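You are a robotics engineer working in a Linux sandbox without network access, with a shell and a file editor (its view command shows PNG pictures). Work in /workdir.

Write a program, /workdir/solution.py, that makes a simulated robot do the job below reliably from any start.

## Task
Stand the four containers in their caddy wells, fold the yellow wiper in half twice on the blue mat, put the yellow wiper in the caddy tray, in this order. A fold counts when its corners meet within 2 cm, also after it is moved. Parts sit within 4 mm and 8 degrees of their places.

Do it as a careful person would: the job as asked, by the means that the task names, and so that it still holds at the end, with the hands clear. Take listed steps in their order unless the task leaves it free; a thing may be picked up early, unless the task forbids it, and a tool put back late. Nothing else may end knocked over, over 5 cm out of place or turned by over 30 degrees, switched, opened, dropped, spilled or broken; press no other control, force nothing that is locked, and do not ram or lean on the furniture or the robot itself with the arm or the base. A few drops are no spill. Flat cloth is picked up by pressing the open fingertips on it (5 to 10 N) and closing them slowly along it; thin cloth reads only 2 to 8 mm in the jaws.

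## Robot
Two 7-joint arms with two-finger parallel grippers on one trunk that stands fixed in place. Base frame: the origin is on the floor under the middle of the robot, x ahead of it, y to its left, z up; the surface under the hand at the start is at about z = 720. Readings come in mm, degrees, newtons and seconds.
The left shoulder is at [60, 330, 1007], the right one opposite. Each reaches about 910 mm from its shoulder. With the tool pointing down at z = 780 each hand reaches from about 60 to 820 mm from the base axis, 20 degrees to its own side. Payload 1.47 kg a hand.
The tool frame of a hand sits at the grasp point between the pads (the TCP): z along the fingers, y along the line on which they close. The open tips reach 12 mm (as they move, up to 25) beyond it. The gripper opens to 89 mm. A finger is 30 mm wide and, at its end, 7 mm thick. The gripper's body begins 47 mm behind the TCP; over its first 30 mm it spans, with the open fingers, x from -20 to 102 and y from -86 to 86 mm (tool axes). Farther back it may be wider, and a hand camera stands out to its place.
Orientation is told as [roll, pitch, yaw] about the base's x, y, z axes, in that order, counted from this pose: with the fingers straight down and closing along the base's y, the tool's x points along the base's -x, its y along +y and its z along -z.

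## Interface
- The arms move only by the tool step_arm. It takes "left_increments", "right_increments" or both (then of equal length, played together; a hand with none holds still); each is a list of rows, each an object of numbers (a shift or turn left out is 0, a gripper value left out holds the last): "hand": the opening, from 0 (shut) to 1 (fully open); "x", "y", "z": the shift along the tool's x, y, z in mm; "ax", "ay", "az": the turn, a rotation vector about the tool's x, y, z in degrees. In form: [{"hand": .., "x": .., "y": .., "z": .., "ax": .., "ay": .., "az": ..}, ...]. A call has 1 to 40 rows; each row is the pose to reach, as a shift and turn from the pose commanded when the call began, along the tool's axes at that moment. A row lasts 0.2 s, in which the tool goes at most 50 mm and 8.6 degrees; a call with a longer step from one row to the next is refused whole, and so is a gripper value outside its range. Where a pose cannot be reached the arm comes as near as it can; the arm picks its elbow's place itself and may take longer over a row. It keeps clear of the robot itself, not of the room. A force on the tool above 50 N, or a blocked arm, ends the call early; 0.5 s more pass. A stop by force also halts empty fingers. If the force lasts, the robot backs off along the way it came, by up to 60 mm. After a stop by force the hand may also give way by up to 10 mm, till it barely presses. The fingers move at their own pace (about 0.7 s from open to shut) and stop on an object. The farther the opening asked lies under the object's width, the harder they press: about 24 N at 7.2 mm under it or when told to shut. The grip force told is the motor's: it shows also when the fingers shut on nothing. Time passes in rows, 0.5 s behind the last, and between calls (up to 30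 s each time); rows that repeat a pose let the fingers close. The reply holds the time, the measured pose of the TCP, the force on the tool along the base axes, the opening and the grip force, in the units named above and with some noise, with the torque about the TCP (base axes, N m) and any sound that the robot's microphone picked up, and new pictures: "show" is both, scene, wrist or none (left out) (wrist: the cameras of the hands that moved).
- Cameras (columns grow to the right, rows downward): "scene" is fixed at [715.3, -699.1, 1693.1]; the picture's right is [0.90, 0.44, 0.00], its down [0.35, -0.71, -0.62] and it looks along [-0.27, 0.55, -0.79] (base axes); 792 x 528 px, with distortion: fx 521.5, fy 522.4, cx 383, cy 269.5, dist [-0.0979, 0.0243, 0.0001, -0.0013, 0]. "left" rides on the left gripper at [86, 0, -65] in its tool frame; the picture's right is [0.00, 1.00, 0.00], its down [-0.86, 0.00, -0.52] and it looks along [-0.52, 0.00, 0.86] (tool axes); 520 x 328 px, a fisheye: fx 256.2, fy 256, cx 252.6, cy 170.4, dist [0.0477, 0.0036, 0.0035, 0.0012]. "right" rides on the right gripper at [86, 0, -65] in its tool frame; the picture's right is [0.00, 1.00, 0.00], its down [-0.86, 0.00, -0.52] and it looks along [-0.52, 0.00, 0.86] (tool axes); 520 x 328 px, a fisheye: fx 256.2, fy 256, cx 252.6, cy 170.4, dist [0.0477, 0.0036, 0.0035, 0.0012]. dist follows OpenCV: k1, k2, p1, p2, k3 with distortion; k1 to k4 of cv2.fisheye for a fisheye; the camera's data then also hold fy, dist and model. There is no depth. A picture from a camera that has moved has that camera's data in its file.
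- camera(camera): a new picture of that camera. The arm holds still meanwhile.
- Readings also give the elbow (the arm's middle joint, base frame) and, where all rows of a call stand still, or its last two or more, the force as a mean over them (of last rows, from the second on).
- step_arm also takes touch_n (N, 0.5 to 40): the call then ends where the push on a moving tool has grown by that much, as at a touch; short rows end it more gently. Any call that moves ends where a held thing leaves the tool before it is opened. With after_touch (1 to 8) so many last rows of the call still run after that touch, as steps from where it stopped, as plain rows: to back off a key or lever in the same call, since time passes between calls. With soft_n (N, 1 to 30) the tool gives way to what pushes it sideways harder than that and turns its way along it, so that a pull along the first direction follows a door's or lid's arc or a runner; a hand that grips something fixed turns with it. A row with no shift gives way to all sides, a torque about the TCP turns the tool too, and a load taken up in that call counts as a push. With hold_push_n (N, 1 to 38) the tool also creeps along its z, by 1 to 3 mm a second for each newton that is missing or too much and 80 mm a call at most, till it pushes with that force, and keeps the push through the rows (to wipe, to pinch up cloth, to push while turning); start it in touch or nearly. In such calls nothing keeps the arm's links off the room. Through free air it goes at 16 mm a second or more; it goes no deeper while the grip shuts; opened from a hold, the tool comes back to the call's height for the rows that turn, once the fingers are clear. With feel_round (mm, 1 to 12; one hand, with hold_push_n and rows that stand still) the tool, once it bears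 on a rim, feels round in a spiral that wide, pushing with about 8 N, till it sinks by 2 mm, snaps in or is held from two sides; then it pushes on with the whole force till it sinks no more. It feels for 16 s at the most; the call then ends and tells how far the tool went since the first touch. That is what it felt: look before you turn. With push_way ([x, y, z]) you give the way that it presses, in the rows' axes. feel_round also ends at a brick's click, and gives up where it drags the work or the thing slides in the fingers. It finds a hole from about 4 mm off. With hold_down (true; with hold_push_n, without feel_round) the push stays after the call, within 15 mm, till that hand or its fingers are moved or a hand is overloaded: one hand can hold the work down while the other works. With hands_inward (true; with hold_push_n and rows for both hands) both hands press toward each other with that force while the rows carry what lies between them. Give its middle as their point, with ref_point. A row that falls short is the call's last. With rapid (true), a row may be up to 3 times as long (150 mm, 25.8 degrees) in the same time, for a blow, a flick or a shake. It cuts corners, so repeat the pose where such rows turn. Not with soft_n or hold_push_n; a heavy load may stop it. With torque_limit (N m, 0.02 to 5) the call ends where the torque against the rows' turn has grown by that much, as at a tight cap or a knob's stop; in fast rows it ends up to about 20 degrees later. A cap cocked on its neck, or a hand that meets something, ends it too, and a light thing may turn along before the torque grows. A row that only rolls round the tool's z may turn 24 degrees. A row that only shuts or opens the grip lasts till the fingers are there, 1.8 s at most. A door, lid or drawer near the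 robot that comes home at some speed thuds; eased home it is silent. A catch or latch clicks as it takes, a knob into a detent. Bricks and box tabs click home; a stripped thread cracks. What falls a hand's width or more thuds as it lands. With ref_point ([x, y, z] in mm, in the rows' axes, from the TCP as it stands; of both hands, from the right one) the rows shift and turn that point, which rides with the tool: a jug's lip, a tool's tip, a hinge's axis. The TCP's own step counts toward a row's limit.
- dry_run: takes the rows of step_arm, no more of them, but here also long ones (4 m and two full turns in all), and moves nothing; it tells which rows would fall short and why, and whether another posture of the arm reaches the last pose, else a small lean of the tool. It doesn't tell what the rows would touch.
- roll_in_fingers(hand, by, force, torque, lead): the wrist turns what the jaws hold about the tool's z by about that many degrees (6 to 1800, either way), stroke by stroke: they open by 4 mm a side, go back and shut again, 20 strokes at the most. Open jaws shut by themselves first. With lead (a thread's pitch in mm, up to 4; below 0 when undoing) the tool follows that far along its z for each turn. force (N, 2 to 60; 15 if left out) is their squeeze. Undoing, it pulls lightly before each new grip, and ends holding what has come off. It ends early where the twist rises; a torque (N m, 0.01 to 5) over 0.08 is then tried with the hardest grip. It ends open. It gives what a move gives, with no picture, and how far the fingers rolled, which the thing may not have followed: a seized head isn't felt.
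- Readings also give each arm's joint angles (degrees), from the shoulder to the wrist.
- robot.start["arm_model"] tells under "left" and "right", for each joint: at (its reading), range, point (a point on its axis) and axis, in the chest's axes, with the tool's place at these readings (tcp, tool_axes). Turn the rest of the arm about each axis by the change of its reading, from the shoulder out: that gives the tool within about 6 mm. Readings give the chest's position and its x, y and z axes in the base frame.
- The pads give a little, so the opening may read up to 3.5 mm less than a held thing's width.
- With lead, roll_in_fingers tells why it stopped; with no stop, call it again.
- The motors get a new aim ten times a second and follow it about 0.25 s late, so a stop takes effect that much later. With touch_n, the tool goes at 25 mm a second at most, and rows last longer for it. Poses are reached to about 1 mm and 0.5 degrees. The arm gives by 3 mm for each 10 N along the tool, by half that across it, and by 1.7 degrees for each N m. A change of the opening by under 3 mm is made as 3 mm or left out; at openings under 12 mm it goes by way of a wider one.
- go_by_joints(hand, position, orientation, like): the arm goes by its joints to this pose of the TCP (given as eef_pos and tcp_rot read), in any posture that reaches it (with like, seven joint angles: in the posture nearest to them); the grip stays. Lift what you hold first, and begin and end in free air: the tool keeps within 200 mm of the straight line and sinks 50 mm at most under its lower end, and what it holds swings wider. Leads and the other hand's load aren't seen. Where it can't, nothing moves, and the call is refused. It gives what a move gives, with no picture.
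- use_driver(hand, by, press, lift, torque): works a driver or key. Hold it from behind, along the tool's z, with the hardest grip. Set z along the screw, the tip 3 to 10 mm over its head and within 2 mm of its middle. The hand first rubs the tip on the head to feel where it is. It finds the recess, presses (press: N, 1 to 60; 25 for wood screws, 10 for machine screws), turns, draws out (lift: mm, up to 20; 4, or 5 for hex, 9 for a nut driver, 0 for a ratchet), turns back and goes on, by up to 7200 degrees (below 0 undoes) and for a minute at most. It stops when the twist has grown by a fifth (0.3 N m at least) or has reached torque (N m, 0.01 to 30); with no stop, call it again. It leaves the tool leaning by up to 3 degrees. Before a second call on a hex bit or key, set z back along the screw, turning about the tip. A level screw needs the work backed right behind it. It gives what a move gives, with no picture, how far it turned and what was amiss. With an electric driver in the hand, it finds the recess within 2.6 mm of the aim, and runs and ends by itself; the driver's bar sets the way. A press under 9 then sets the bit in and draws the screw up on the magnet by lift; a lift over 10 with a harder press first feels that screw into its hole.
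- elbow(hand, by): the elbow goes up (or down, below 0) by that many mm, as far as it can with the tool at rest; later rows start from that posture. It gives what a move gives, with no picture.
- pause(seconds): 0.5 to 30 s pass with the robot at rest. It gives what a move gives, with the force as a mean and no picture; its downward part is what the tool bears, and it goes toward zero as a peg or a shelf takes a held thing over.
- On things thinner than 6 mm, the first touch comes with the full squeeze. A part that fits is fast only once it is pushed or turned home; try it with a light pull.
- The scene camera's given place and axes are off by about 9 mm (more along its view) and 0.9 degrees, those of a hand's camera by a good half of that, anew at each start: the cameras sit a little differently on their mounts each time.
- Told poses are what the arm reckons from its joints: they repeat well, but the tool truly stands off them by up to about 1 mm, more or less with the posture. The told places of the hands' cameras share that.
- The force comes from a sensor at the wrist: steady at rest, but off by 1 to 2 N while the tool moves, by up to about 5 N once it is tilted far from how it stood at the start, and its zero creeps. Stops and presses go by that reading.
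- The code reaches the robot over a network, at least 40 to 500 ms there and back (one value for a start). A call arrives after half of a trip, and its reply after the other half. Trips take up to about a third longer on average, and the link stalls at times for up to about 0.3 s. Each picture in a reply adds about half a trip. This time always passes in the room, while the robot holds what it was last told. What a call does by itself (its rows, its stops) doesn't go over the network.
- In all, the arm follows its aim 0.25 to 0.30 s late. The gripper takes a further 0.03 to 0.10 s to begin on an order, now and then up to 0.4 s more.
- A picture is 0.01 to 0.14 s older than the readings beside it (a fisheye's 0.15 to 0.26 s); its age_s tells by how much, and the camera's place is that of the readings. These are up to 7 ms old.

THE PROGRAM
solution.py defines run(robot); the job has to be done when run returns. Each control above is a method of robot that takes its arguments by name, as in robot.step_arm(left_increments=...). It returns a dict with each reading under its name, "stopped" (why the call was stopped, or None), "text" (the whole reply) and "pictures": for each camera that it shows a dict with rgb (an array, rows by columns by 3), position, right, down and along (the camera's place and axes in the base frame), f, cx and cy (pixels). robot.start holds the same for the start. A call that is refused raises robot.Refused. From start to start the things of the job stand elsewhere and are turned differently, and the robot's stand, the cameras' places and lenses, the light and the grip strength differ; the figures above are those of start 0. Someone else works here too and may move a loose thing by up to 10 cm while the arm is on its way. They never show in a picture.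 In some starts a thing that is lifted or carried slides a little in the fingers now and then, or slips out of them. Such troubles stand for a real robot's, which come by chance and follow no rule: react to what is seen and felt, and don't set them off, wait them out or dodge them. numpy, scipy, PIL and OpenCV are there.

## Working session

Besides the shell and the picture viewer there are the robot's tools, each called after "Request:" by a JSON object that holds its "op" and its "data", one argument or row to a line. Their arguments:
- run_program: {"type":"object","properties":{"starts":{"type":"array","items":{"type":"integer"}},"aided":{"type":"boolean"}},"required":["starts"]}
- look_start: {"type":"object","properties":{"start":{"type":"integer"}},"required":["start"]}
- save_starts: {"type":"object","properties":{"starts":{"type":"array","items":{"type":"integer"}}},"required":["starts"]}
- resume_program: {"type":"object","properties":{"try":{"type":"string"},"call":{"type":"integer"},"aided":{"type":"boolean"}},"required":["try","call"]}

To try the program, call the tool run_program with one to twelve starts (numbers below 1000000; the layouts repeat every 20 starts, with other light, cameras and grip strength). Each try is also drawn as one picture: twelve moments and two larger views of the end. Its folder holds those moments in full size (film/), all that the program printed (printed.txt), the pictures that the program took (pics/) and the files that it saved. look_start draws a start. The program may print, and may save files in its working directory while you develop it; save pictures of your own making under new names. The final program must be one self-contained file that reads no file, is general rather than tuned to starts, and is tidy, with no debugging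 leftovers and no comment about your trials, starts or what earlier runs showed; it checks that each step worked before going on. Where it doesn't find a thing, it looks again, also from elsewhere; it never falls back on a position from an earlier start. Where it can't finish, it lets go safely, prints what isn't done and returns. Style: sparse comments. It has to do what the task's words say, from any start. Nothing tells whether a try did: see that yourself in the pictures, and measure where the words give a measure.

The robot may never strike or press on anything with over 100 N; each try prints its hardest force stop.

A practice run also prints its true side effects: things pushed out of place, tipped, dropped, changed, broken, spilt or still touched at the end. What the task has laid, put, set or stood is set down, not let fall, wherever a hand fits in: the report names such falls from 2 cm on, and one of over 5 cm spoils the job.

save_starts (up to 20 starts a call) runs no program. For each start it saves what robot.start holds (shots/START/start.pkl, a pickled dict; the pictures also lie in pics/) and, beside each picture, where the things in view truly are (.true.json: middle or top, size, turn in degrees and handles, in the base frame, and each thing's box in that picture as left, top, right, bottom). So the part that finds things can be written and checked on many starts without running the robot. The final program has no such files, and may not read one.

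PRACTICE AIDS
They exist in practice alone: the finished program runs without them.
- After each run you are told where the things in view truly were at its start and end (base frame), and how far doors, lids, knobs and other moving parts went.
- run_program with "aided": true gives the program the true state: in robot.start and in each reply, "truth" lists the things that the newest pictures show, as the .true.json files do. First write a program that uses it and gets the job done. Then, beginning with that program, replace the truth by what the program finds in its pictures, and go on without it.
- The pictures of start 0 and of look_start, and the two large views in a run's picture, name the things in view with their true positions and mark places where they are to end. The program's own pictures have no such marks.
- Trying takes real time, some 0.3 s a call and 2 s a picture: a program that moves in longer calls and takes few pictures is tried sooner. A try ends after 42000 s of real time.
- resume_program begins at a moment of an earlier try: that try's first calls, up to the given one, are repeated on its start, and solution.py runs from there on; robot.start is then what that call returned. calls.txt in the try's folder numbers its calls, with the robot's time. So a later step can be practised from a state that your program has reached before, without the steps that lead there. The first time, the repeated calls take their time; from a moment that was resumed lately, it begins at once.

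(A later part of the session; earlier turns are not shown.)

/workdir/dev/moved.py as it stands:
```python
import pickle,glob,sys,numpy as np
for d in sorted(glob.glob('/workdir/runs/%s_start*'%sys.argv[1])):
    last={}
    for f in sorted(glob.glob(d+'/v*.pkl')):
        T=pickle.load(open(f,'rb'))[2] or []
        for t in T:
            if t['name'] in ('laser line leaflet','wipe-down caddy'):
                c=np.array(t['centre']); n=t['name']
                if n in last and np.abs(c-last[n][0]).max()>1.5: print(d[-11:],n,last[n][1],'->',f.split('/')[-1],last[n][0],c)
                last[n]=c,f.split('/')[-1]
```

```bash
cd /workdir; python3 dev/sum.py 146; python3 dev/moved.py 146
```

```text
== 52: !(the duster can slipped ) <stopped in row 3 (left hand): the held thing left the tool; the commanded pose is now the measured one> !(a move ended early (stopped in row 3 (left hand): the held t) <stopped in row 18 (right hand): the held thing left the tool; the commanded pose is now the measured o> !(a move ended early (stopped in row 18 (right hand): the held) !(there is no room to stand the lens fluid vial up ) !(there is no room to stand the lens fluid vial up ) !(there is no room to stand the lens fluid vial up ) <stopped in row 1 (left hand): the held thing left the tool; the commanded pose is now the measured one> <stopped in row 5 (left hand): the held thing left the tool; the commanded pose is now the measured one> !(a move ended early (stopped in row 5 (left hand): the held t) !(there is no room to stand the lens fluid vial up ) !(there is no room to stand the lens fluid vial up ) <stopped in row 5 (left hand): the held thing left the tool; the commanded pose is now the measured one> !(a move ended early (stopped in row 5 (left hand): the held t) !(there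 is no room to stand the lens fluid vial up ) !(there is no room to stand the lens fluid vial up ) !(there is no room to stand the lens fluid vial up ) !(there is no room to stand the lens fluid vial up ) !(there is no room to stand the lens fluid vial up ) !(there is no room to stand the lens fluid vial up ) seated 3 t829 near373
 RESULT False 832.70
== 53: seated 4 t232 near424
 | l q0.0 c0:16 w10.4>4.8 | b58 !(the wiper cannot be taken where it lies 284.60) | lD q1.2 c3:4 w0.0>0.0 w1.5>1.5 w1.5>1.5 w0.0>0.0 !(the fingers gathered no cloth 370.50) | lD q1.3 c3:2 w0.0>0.0 w0.0>0.0 w2.7>2.7 | b66 r q0.6 c1:3 w5.3>3.6 g230 | b62 l q0.4 c2:133 w8.3>8.0 w5.3>2.4 g265 | b51 | b57 r q1.3 c1:116 w2.7>2.7 g228 | b54 | b63 l q1.0 c3:2 w2.7>2.4 g288 | b61 r q1.3 c0:1 w5.3>3.2 g261 | b53 | b51 !(the wiper lies in a bundle 823.40) | lD q1.1 c3:4 w2.0>2.0 | b68 r q0.5 c1:87 w2.0>2.0 g329 | b73 l q0.4 c2:12 w2.7>2.7 g338 | b91 r q1.0 c1:3 w2.0>2.0 g248 F | b100 l q0.4 c3:47 w5.6>4.4 w3.2>3.2 g252 | b84 r q1.2 c2:3 w2.4>2.4 g273 | b56 l q0.2 c3:3 w1.5>1.5 w6.5>2.0 g356 | !(a pleat does not come out 1232.90) | l q0.7 c3:4 w7.1>3.6 | b71 r q0.5 c2:13 w6.0>3.6 g224 | RESULT timeup
== 54: <stopped in row 6 (right hand): the held thing left the tool; the commanded pose is now the measured on> !(a move ended early (stopped in row 6 (right hand): the held ) !(the rinse bottle is not in the fingers ) !(the lens fluid vial slipped ) <right hand : row 5 (row 5: the arm would meet the other arm; short by 1.0 mm and 7.0 degrees) [[380, 5> <right hand : row 1 (row 1: the arm would meet the other arm; short by 20.0 mm and 3.0 degrees) [[380, > !(a move ended early (out of reach) ) <right hand : row 5 (row 5: the arm would meet the other arm; short by 1.0 mm and 8.0 degrees) [[380, 5> <right hand :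 row 1 (row 1: the arm would meet the other arm; short by 20.0 mm and 4.0 degrees) [[380, > !(a move ended early (out of reach) ) <right hand : row 5 (row 5: the arm would meet the other arm; short by 1.0 mm and 9.0 degrees) [[381, 5> <right hand : row 1 (row 1: the arm would meet the other arm; short by 20.0 mm and 4.0 degrees) [[381, > !(a move ended early (out of reach) ) <right hand : row 5 (row 5: the arm would meet the other arm; short by 1.0 mm and 5.0 degrees) [[380, 5> <right hand : row 1 (row 1: the arm would meet the other arm; short by 18.0 mm and 3.0 degrees) [[380, > !(a move ended early (out of reach) ) <right hand : row 6 (row 6: the arm would meet the other arm; short by 1.0 mm and 4.0 degrees) [[380, 5> <right hand : row 1 (row 1: the arm would meet the other arm; short by 20.0 mm and 1.0 degrees) [[380, > !(a move ended early (out of reach) ) <right hand : row 1 (row 1: the arm would meet the other arm; short by 27.0 mm and 0.0 degrees) [[380, > <right hand : row 1 (row 1: the arm would meet the other arm; short by 17.0 mm and 1.0 degrees) [[381, > !(a move ended early (out of reach) ) <right hand : row 6 (row 6: the arm would meet the other arm; short by 1.0 mm and 9.0 degrees) [[380, 5> <right hand : row 1 (row 1: the arm would meet the other arm; short by 20.0 mm and 2.0 degrees) [[380, > !(a move ended early (out of reach) ) <right hand : row 5 (row 5: the arm would meet the other arm; short by 0.0 mm and 4.0 degrees) [[379, 5> <right hand : row 1 (row 1: the arm would meet the other arm; short by 20.0 mm and 3.0 degrees) [[379, > !(a move ended early (out of reach) ) <right hand : row 5 (row 5: the arm would meet the other arm; short by 0.0 mm and 6.0 degrees) [[380, 5> <right hand : row 1 (row 1: the arm would meet the other arm; short by 18.0 mm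 and 3.0 degrees) [[380, > !(a move ended early (out of reach) ) <right hand : row 6 (row 6: the arm would meet the other arm; short by 0.0 mm and 6.0 degrees) [[381, 5> <right hand : row 1 (row 1: the arm would meet the other arm; short by 15.0 mm and 1.0 degrees) [[381, > !(a move ended early (out of reach) ) <right hand : row 1 (row 1: the arm would meet the other arm; short by 30.0 mm and 0.0 degrees) [[381, > <right hand : row 6 (row 6: the arm would meet the other arm; short by 1.0 mm and 9.0 degrees) [[380, 5> <right hand : row 1 (row 1: the arm would meet the other arm; short by 17.0 mm and 2.0 degrees) [[380, > !(a move ended early (out of reach) ) seated 3 t684 near224
 RESULT False 689.50
== 55: <stopped in row 8 (right hand): the held thing left the tool; the commanded pose is now the measured on> !(a move ended early (stopped in row 8 (right hand): the held ) !(the duster can is not where it was seen ) !(the duster can is not in the fingers ) !(the duster can is not where it was seen ) !(the duster can is not where it was seen ) !(the duster can is not where it was seen ) !(the duster can is not where it was seen ) !(the duster can is not where it was seen ) !(the duster can is not where it was seen ) !(the duster can is not where it was seen ) !(the duster can is not where it was seen ) !(the duster can is not where it was seen ) seated 3 t618 near274
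 RESULT False 623.50
== 56: seated 4 t222 near225
 | l q0.0 c0:36 w9.9>3.8 | b58 r q0.5 c2:3 w2.6>2.6 g286 | b75 l q1.3 c3:3 w2.6>2.6 g245 F | b123 r q0.9 c1:2 w2.6>1.9 g327 | b84 l q1.1 c0:4 w6.1>3.5 g239 | b61 r q0.8 c3:3 w5.1>2.9 g231 | b41 | b70 l q1.0 c1:5 w1.9>1.9 g390 | b73 rD q1.3 c2:3 w2.6>2.6 g240 OK | m291/281/281 FLAT t633
 w2.6,2.6 strip flaw 5.0 [[149,3,4],[146,0,2],[-151,-2,4],[-144,-1,6]] 6 w3.8,4.8 pinched v63 [[119,75,3],[119,71,1],[-122,69,4],[-114,68,6]]
  P [151. 151.] stagger 11.50 heel 5.72 d 135.72 true ([[1,-2,4,-3],[-10,-6,12,4],[1,2,7,8]],24)
  M v66 fan 25.25 curl 4.29 back 0 true ([[1,-2,4,-3],[-10,-6,12,4],[1,2,7,8]],24) REDO 711.90
 | lD q1.0 c3:5 w1.9>1.9 <stopped in row 12 (left hand): the held thing left the tool; the commanded pose is now the measured on> !(a move ended early (stopped in row 12 (left hand): the held ) | l q0.4 c3:10 w2.9>2.9 | b51 !(the wiper lies in a bundle 796.20) | lD q0.9 c1:25 w3.2>3.2 w4.8>4.8 w3.2>3.2 w2.6>2.6 | b59 r q0.8 c3:43 w3.5>3.5 g223 OK | m294/285/272 w2.6,6.4 | m289/292/294 FLAT t998
 w2.6,2.6 strip flaw 4.0 [[-151,-1,1],[145,1,4],[150,-1,12],[-143,1,7]] 6 w12.2,6.7 w11.5,6.1 <stopped in row 1 (left hand): the held thing left the tool; the commanded pose is now the measured one> w8.3,4.8 pinched v77 [[-116,74,1],[111,76,3],[115,74,12],[-104,75,7]]
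  P [151.5 150.5] stagger 9.50 heel 3.84 d 132.54 true ([[3,0,1,-3],[5,6,-1,-11],[5,3,1,9]],18)
  M v80 fan 20.43 curl 4.69 back 4.00 true ([[3,0,1,-3],[5,6,-1,-11],[5,3,1,9]],18) REDO 1131.40
 | lD q1.0 c2:2 w1.6>1.3 w1.3>1.3 w0.0>0.0 w1.3>1.3 !(the wiper slipped out 1214.30) | l q0.5 c0:3 w2.9>2.9 | b90 r q1.1 c1:2 w4.5>2.6 g250 F | b126 l q1.0 c2:23 w2.9>2.9 g208 F | RESULT timeup
== 57: !(not inserted duster can) !(not inserted lens fluid vial) <stopped in row 4 (left hand): the held thing left the tool; the commanded pose is now the measured one> !(a move ended early (stopped in row 4 (left hand): the held t) <stopped in row 6 (left hand): the held thing left the tool; the commanded pose is now the measured one> !(a move ended early (stopped in row 6 (left hand): the held t) <left hand : row 6 (row 6: the arm is stretched; short by 11.0 mm and 0.0 degrees) [[564, 182, 840, 164> seated 4 t390 near324
 | l q0.0 c0:27 w5.1>4.1 | b59 r q1.3 c2:2 w2.4>2.4 g260 | b73 l q1.3 c1:1 w2.4>2.4 g259 OK | m291/289/287 FLAT t529
 w5.1,2.4 w2.7,2.7 strip flaw 2.3 [[149,-2,8],[146,0,1],[-151,-1,1],[-144,2,2]] 6 w8.2,5.4 pinched v84 [[119,72,8],[115,74,1],[-115,75,1],[-106,77,3]]
  P [149.  151.5] stagger 12.50 heel 13.67 d 134.62 true ([[-2,-2,5,-1],[3,6,2,-11],[1,5,5,6]],16)
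  M v87 fan 16.51 curl 5.22 back 4.00 true ([[-2,-2,5,-1],[3,6,2,-11],[1,5,5,6]],16)
  P [148.5 151.5] stagger 13.00 heel 14.43 d 134.73 true ([[-2,-2,5,-1],[3,6,2,-11],[1,5,5,6]],16) w4.1
  P [141.  145.5] stagger 8.50 heel 8.76 d 118.68 true ([[1,0,4,-5],[2,6,2,-10],[5,9,10,13]],17)
  M v92 fan 2.88 curl 5.97 back 12.00 true ([[1,0,4,-5],[2,6,2,-10],[5,9,10,13]],17) PASSED 1 REDO 682.20
 | r q0.0 c3:54 w0.0>0.0 w0.0>0.0 !(the fingers gathered no cloth 715.60) | rD q1.1 c1:144 w2.0>2.0 | b80 l q1.3 c1:2 w2.4>2.4 g272 | b66 r q1.3 c2:2 w2.4>2.4 g248 OK | m292/282/276 FLAT t847
 w2.4,2.4 strip flaw 3.0 [[152,0,7],[145,0,1],[-153,0,3],[-144,1,5]] 6 w5.1,3.7 pinched v101 [[118,74,7],[114,73,1],[-117,73,3],[-105,74,5]]
  P [150. 150.] stagger 10.00 heel 14.84 d 133.18 true ([[0,-2,3,-1],[0,5,4,-9],[1,6,9,9]],14)
  M v104 fan 16.24 curl 7.52 back 4.00 true ([[0,-2,3,-1],[0,5,4,-9],[1,6,9,9]],14)
  P [150. 150.] stagger 10.00 heel 14.69 d 133.07 true ([[0,-2,3,-1],[0,5,4,-9],[1,6,9,9]],14) w8.2
  P [142.5 145.5] stagger 6.00 heel 4.32 d 121.41 true ([[5,0,2,-7],[4,5,2,-11],[5,11,13,12]],20)
  M v109 fan 2.87 curl 7.52 back 15.00 true ([[5,0,2,-7],[4,5,2,-11],[5,11,13,12]],20) PASSED 2 REDO 975.50
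 | rD q1.1 c1:144 w2.4>2.4 | b86 l q1.3 c1:2 w2.4>2.4 g286 | b83 r q1.2 c0:1 w2.4>2.4 g248 F | b100 l q1.3 c3:2 w2.4>2.4 g222 OK | m286/260/259 w5.1,2.4 | m286/291/290 FLAT t1197
 w2.4,4.8 w2.7,3.7 strip flaw 7.1 [[-147,0,5],[-149,0,3],[148,1,1],[148,-1,3]] 6 w7.1,5.4 pinched v121 [[-112,71,4],[-114,71,2],[120,72,1],[119,70,3]]
  P [149. 147.] stagger 4.50 heel 3.82 d 137.19 true ([[-2,2,1,-1],[-3,2,1,0],[7,6,4,1]],7)
  M v124 fan 2.85 curl 6.35 back 0 true ([[-2,2,1,-1],[-3,2,1,0],[7,6,4,1]],7)
  P [149. 147.] stagger 4.50 heel 3.82 d 137.06 true ([[-2,2,1,-1],[-3,2,1,0],[7,6,4,1]],7) w6.8
  P [141.5 143. ] stagger 2.50 heel 5.22 d 120.06 true ([[-4,-1,2,3],[-4,4,1,0],[12,13,9,5]],11)
  M v129 fan 4.74 curl 6.73 back 6.00 true ([[-4,-1,2,3],[-4,4,1,0],[12,13,9,5]],11) PASSED 3 RESULT True 1367.20
== 58: seated 4 t193 near225
 | l q0.0 c3:10 w9.1>8.4 | b73 r q1.3 c1:1 w1.9>1.9 g315 | b68 l q1.3 c0:2 w1.9>1.9 g257 OK | m291/282/279 FLAT t347
 w5.7,2.3 w2.7,2.7 strip flaw 11.5 [[157,-20,1],[-139,7,1],[-154,6,1],[137,7,9]] !(the first fold is uneven 410.10) | lD q0.9 c2:147 w1.5>1.5 w1.5>1.5 w0.8>0.4 w1.5>1.5 <stopped in row 17 (left hand): the held thing left the tool; the commanded pose is now the measured on> !(a move ended early (stopped in row 17 (left hand): the held ) | lD q0.6 c2:2 w4.2>3.4 w3.0>2.7 | b82 r q1.0 c1:1 w2.7>2.7 g183 | b95 l q1.2 c0:0 w7.2>2.7 g207 F | b110 r q1.1 c3:1 w2.3>2.3 g197 F | b122 l q1.3 c2:2 w2.3>2.3 g256 OK | m291/276/269 w4.2,4.2 | m292/290/296 FLAT t806
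 w2.3,2.3 strip flaw 6.1 [[-154,-2,4],[142,3,1],[150,2,7],[-137,-3,18]] 6 w7.2,4.2 pinched v56 [[-123,71,4],[115,75,1],[121,75,4],[-104,69,18]]
  P [153.5 148.5] stagger 6.50 heel 5.73 d 135.17 true ([[6,0,2,-9],[12,-2,-6,-3],[8,3,1,24]],26)
  M v59 fan 21.45 curl 16.44 back 4.00 true ([[6,0,2,-9],[12,-2,-6,-3],[8,3,1,24]],26) REDO 902.50
 | lD q1.0 c1:7 w1.9>1.9 <stopped in row 11 (left hand): the held thing left the tool; the commanded pose is now the measured on> !(a move ended early (stopped in row 11 (left hand): the held ) | lD q0.8 c1:152 w2.7>1.9 | b54 !(the wiper lies in a bundle 995.50) | lD q0.9 c2:32 w2.7>2.7 | b60 r q1.3 c0:103 w2.7>2.7 g282 | b94 l q0.9 c2:2 w2.7>2.7 g320 | b88 r q1.2 c3:2 w1.9>1.9 g241 F | b119 l q1.3 c0:2 w2.3>2.3 g213 F | b111 r q1.2 c1:1 w1.5>1.5 w1.9>1.9 g192 F | b128 l q1.2 c2:2 w2.7>2.7 g253 OK | RESULT timeup
== 59: !(the duster can slipped ) seated 4 t212 near223
 | l q0.0 c3:17 w6.0>2.8 | b77 r q1.2 c2:2 w2.8>2.8 g214 OK | m287/239/144 w5.5,5.2 | m288/290/290 FLAT t346
 w2.5,3.5 strip flaw 3.7 [[149,1,1],[-149,0,1],[-146,0,3],[147,-1,3]] 6 w4.0,4.8 pinched v50 [[109,84,1],[-116,67,1],[-114,67,3],[107,82,3]]
  P [158.  148.5] stagger 6.50 heel 4.73 d 138.06 true ([[-1,3,1,-3],[-8,21,-5,-9],[5,1,6,1]],31)
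  M v53 fan 28.24 curl 5.56 back 9.00 true ([[-1,3,1,-3],[-8,21,-5,-9],[5,1,6,1]],31) REDO 431.80
 | l q0.0 c3:51 w2.5>2.5 | b72 r q1.3 c0:2 w2.8>2.8 g325 | b73 l q1.2 c3:2 w3.5>2.0 g246 OK | m294/276/258 w6.5,6.0 | m292/294/293 FLAT t616
 w3.2,3.2 strip flaw 2.0 [[-149,0,3],[-149,-1,1],[151,0,1],[147,1,6]] 6 w4.8,5.5 pinched v61 [[-117,74,3],[-116,72,1],[110,82,1],[107,79,6]]
  P [150.  150.5] stagger 9.50 heel 3.84 d 135.14 true ([[-1,0,3,-2],[3,4,-4,-3],[8,6,6,1]],9)
  M v64 fan 11.16 curl 5.52 back 0 true ([[-1,0,3,-2],[3,4,-4,-3],[8,6,6,1]],9)
  P [149.5 150.5] stagger 10.50 heel 2.85 d 135.20 true ([[-1,0,3,-2],[3,4,-4,-3],[8,6,6,1]],9) w4.5
  P [143.5 146.5] stagger 10.00 heel 5.35 d 122.24 true ([[-3,-2,4,2],[3,4,-1,-5],[12,10,11,6]],11)
  M v69 fan 1.87 curl 5.67 back 5.00 true ([[-3,-2,4,2],[3,4,-1,-5],[12,10,11,6]],11) PASSED 2 REDO 757.70
 | r q0.0 c3:60 w2.8>2.8 | b66 l q1.3 c2:1 w2.8>2.8 g328 | b91 r q1.3 c1:1 w2.0>2.0 g257 OK | m288/245/178 w4.8,5.5 | m292/291/291 FLAT t922
 w2.8,2.5 strip flaw 6.4 [[-152,0,1],[-145,3,3],[150,-5,1],[147,1,1]] 6 w10.5,4.0 w5.2,5.2 pinched v77 [[-114,73,1],[-103,76,4],[118,73,2],[116,76,1]]
  P [150.5 149. ] stagger 7.50 heel 5.71 d 134.16 true ([[4,-3,-1,0],[3,-10,2,5],[3,8,1,2]],16)
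  M v80 fan 17.35 curl 4.73 back 4.00 true ([[4,-3,-1,0],[3,-10,2,5],[3,8,1,2]],16)
  P [150.  149.5] stagger 7.50 heel 4.64 d 133.87 true ([[4,-3,-1,0],[3,-10,2,5],[3,8,1,2]],16) w6.8
  P [137.  141.5] stagger 3.50 heel 3.75 d 123.35 true ([[3,-7,2,1],[2,-10,1,7],[8,12,6,7]],19)
  M v85 fan 6.76 curl 3.28 back 15.00 true ([[3,-7,2,1],[2,-10,1,7],[8,12,6,7]],19) REDO 1074.20
 | r q0.0 c1:50 w9.2>6.5 | b53 !(the wiper lies in a bundle 1115.20) | l q0.7 c2:85 w7.2>2.0 | b70 r q0.0 c1:27 w1.2>1.2 w2.0>2.0 g269 | b84 r q0.0 c0:81 w4.8>2.0 g278 | b81 l q0.7 c1:23 w6.0>2.8 g228 F | b106 r q1.1 c2:2 w3.5>3.5 g221 F | RESULT timeup
== 60: seated 4 t252 near275
 | l q0.0 c0:54 w3.9>3.6 | b50 !(the wiper lies in a bundle 298.10) | lD q0.9 c3:99 w3.1>3.1 w4.5>3.9 w2.5>2.5 | b97 r q1.2 c1:1 w2.5>2.5 g330 | b79 l q1.3 c2:1 w3.6>3.6 g248 | b50 | b66 r q0.6 c3:1 w2.5>2.5 g235 | b51 | b109 l q1.3 c1:1 w2.5>2.5 g393 | b82 rD q1.3 c0:2 w2.8>2.8 g239 OK | m290/285/281 FLAT t691
 w2.5,2.8 strip flaw 9.3 [[152,5,3],[141,6,1],[-154,-14,1],[-139,3,13]] !(the first fold is uneven 730.30) | lD q0.9 c0:2 w2.5>2.5 | b56 r q0.5 c2:6 w2.8>2.8 g361 | b71 lD q1.3 c3:5 w0.0>0.0 w0.0>0.0 w1.7>1.1 <stopped in row 1 (left hand): the held thing left the tool; the commanded pose is now the measured one> !(the wiper slipped out 890.30) | l q0.7 c3:2 w2.5>2.5 | b97 r q1.3 c2:5 w2.5>2.5 g243 OK | m289/243/232 w5.3,2.5 | m292/290/292 FLAT t1037
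 w2.5,2.8 strip flaw 2.5 [[148,-1,5],[-148,0,1],[-145,0,10],[145,0,12]] 6 w5.9,9.2 <stopped in row 1 (right hand): the held thing left the tool; the commanded pose is now the measured on> w6.7,4.5 pinched v78 [[120,71,5],[-112,65,1],[-104,68,9],[118,71,12]]
  P [147.  147.5] stagger 6.50 heel 15.41 d 136.15 true ([[2,-1,-4,3],[-1,4,-1,-3],[2,7,15,1]],16)
  M v81 fan 9.76 curl 10.19 back 0 true ([[2,-1,-4,3],[-1,4,-1,-3],[2,7,15,1]],16)
  M v83 fan 8.66 curl 6.90 back 0 true ([[2,-1,-3,3],[0,5,-2,-2],[2,6,11,1]],11)
  P [146. 147.] stagger 6.50 heel 16.41 d 136.21 true ([[2,-1,-3,3],[0,5,-2,-2],[2,6,11,1]],11) w8.7
  P [138. 144.] stagger 0 heel 36.88 d 115.85 true ([[6,-4,-6,4],[-4,8,3,-7],[6,11,17,5]],18)
  M v88 fan 4.64 curl 6.55 back 8.00 true ([[6,-4,-6,4],[-4,8,3,-7],[6,11,17,5]],18) PASSED 1 REDO 1221.00
 | RESULT timeup
== 61: !(the duster can slipped ) <stopped in row 5 (right hand): the held thing left the tool; the commanded pose is now the measured on> !(a move ended early (stopped in row 5 (right hand): the held ) seated 4 t276 near225
 | l q0.0 c0:27 w8.3>3.9 | b63 r q0.5 c2:4 w8.3>7.5 w6.5>3.9 g282 | b91 l q1.2 c1:1 w2.3>2.3 <stopped in row 11 (right hand): the held thing left the tool; the commanded pose is now the measured o> !(the wiper slipped out 417.20) | lD q0.8 c3:4 w2.1>1.6 w2.1>2.1 | b61 r q1.2 c2:1 w2.9>2.9 g255 F | b97 l q1.3 c3:2 w2.3>2.3 g206 OK | m291/253/242 w2.3,6.8 | m289/286/288 FLAT t654
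 w6.8,2.3 w4.4,2.9 w2.9,2.9 strip flaw 8.1 [[151,-8,1],[-145,3,1],[-147,0,1],[142,4,1]] !(the first fold is uneven 733.60) | lD q0.9 c2:143 w2.3>2.3 <stopped in row 16 (left hand): the held thing left the tool; the commanded pose is now the measured on> !(a move ended early (stopped in row 16 (left hand): the held ) | lD q0.8 c2:38 w3.6>3.1 w2.9>2.3 | b72 r q1.2 c0:1 w2.3>2.3 g299 | b89 l q1.2 c3:1 w2.1>2.1 g251 OK | m281/229/229 w2.9,2.3 | m292/291/289 FLAT t992
 w2.3,2.3 strip flaw 2.9 [[-147,2,7],[-148,-1,6],[147,-1,1],[148,0,6]] 6 w13.3,4.7 <stopped in row 1 (right hand): the held thing left the tool; the commanded pose is now the measured on> w3.9,4.4 pinched v70 [[-100,83,6],[-107,78,7],[117,74,1],[117,75,4]]
  P [149.5 149.5] stagger 9.50 heel 4.68 d 133.36 true ([[-1,-1,0,2],[-11,8,1,2],[12,16,9,1]],20)
  M v73 fan 22.18 curl 12.79 back 5.00 true ([[-1,-1,0,2],[-11,8,1,2],[12,16,9,1]],20) REDO 1093.10
 | l q0.0 c0:58 w2.3>2.3 | b55 !(the wiper lies in a bundle 1149.20) | lD q0.9 c0:1 w1.6>1.6 w2.1>2.1 | b67 r q0.0 c3:54 w2.9>2.9 g305 | b64 r q1.3 c3:2 w2.3>2.3 g238 F | b113 l q1.1 c2:5 w2.9>2.9 g235 OK | RESULT timeup
== 62: seated 4 t227 near324
 | l q0.0 c3:9 w2.4>2.4 | b106 r q1.3 c2:3 w2.4>2.4 g232 F | b106 l q1.3 c1:2 w2.4>2.4 g198 F | b109 r q0.6 c3:14 w2.9>2.9 g326 | b81 l q0.6 c0:7 w3.3>3.3 g226 | b63 r q0.6 c1:3 w3.3>3.3 g244 | b43 | b70 l q1.2 c2:22 w5.5>3.3 g236 F | b92 r q0.8 c0:27 w3.5>3.5 g290 | b87 l q1.1 c1:1 w2.4>2.4 g248 F | b101 r q1.2 c2:4 w2.4>2.4 g236 OK | m288/272/254 w2.4,6.8 | m289/291/291 FLAT t738
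 w2.4,2.4 strip flaw 3.0 [[149,0,6],[145,1,11],[-146,0,7],[-148,-1,1]] 6 w4.8,4.0 pinched v73 [[100,87,5],[97,84,9],[-114,72,7],[-117,71,1]]
  P [148.5 152.5] stagger 15.00 heel 7.38 d 134.78 true ([[2,-5,2,1],[-4,-18,11,10],[1,3,10,3]],31)
  M v76 fan 31.00 curl 8.10 back 5.00 true ([[2,-5,2,1],[-4,-18,11,10],[1,3,10,3]],31) REDO 817.80
 | lD q1.0 c0:6 w2.9>2.9 | b67 r q0.8 c0:0 w2.9>2.9 g380 | b83 lD q1.3 c3:1 w1.5>1.5 w0.0>0.0 w2.0>2.0 <stopped in row 1 (left hand): the held thing left the tool; the commanded pose is now the measured one> !(the wiper slipped out 973.00) | lD q1.1 c1:7 w2.4>2.4 | b87 r q0.9 c3:1 w2.0>2.0 g357 <stopped in row 11 (right hand): the held thing left the tool; the commanded pose is now the measured o> !(a move ended early (stopped in row 11 (right hand): the held) | lD q1.3 c3:2 w0.0>0.0 w2.4>2.4 | b91 r q1.3 c1:2 w2.4>2.4 g358 | b78 lD q1.3 c0:2 w2.9>2.4 g230 OK | m290/255/265 w2.4,2.9 | m287/288/290 FLAT t1276
 w2.4,2.4 strip flaw 3.7 [[149,1,2],[-143,2,3],[-149,-5,1],[144,2,1]] 6 w6.4,3.5 pinched v91 [[111,77,2],[-106,79,4],[-112,74,1],[109,77,1]]
  P [150.5 147.5] stagger 4.50 heel 4.69 d 134.43 true ([[-1,0,2,-1],[-5,-4,13,-4],[5,8,5,6]],19)
  M v94 fan 20.21 curl 6.20 back 4.00 true ([[-1,0,2,-1],[-5,-4,13,-4],[5,8,5,6]],19) REDO 1363.30
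 | RESULT timeup
== 63: seated 4 t199 near274
 | l q0.0 c0:38 w2.7>2.3 | b69 r q1.2 c1:113 w2.7>2.7 g243 | b67 l q0.9 c0:2 w2.7>2.7 g284 | b105 r q1.2 c3:1 w2.3>2.3 g243 F | b102 l q1.3 c2:4 w2.7>2.7 g249 OK | m291/278/273 FLAT t428
 w2.3,7.1 w3.1,2.7 strip flaw 3.5 [[-149,-1,15],[143,1,6],[150,0,1],[-144,0,3]] 6 w10.7,5.2 w7.1,5.7 pinched v54 [[-115,72,14],[109,76,6],[118,77,1],[-112,74,2]]
  P [151. 148.] stagger 7.00 heel 4.82 d 132.93 true ([[0,-4,4,0],[1,-11,6,4],[21,1,3,12]],23)
  M v57 fan 22.32 curl 18.46 back 0 true ([[0,-4,4,0],[1,-11,6,4],[21,1,3,12]],23) REDO 547.40
 | l q0.0 c1:59 w2.3>2.3 | b69 r q1.2 c2:2 w2.7>2.7 g327 | b57 l q0.8 c0:4 w2.3>2.3 g385 | b78 rD q1.2 c1:1 w0.0>0.0 w2.1>2.1 g235 OK | m288/278/272 w7.6,10.7 <stopped in row 4 (left hand): the held thing left the tool; the commanded pose is now the measured one> !(the wiper slipped out 780.40) | lD q1.1 c1:2 w1.7>1.7 w2.1>1.7 w2.1>1.7 w0.0>0.0 !(the fingers gathered no cloth 867.60) | lD q0.8 c1:3 w1.3>0.0 w0.0>0.0 w0.0>0.0 w1.7>1.7 <stopped in row 7 (left hand): the held thing left the tool; the commanded pose is now the measured one> !(a move ended early (stopped in row 7 (left hand): the held t) | lD q0.5 c2:111 w4.0>4.0 w4.4>4.0 w3.6>3.1 w2.3>2.3 | b83 r q1.3 c1:2 w5.7>2.3 g247 | b71 l q1.1 c0:2 w3.1>3.1 g259 | b68 r q0.5 c3:4 w3.1>3.1 g242 | b58 l q0.5 c1:75 w7.1>6.1 w11.1>6.7 w2.7>2.3 g236 | b66 r q0.1 c3:4 w2.1>2.1 g258 | b73 l q1.3 c2:1 w3.1>3.1 g241 F | RESULT timeup
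146_start55 laser line leaflet v049_right.pkl -> v052_left.pkl [791. -50. 853.] [843. -48. 853.]
```

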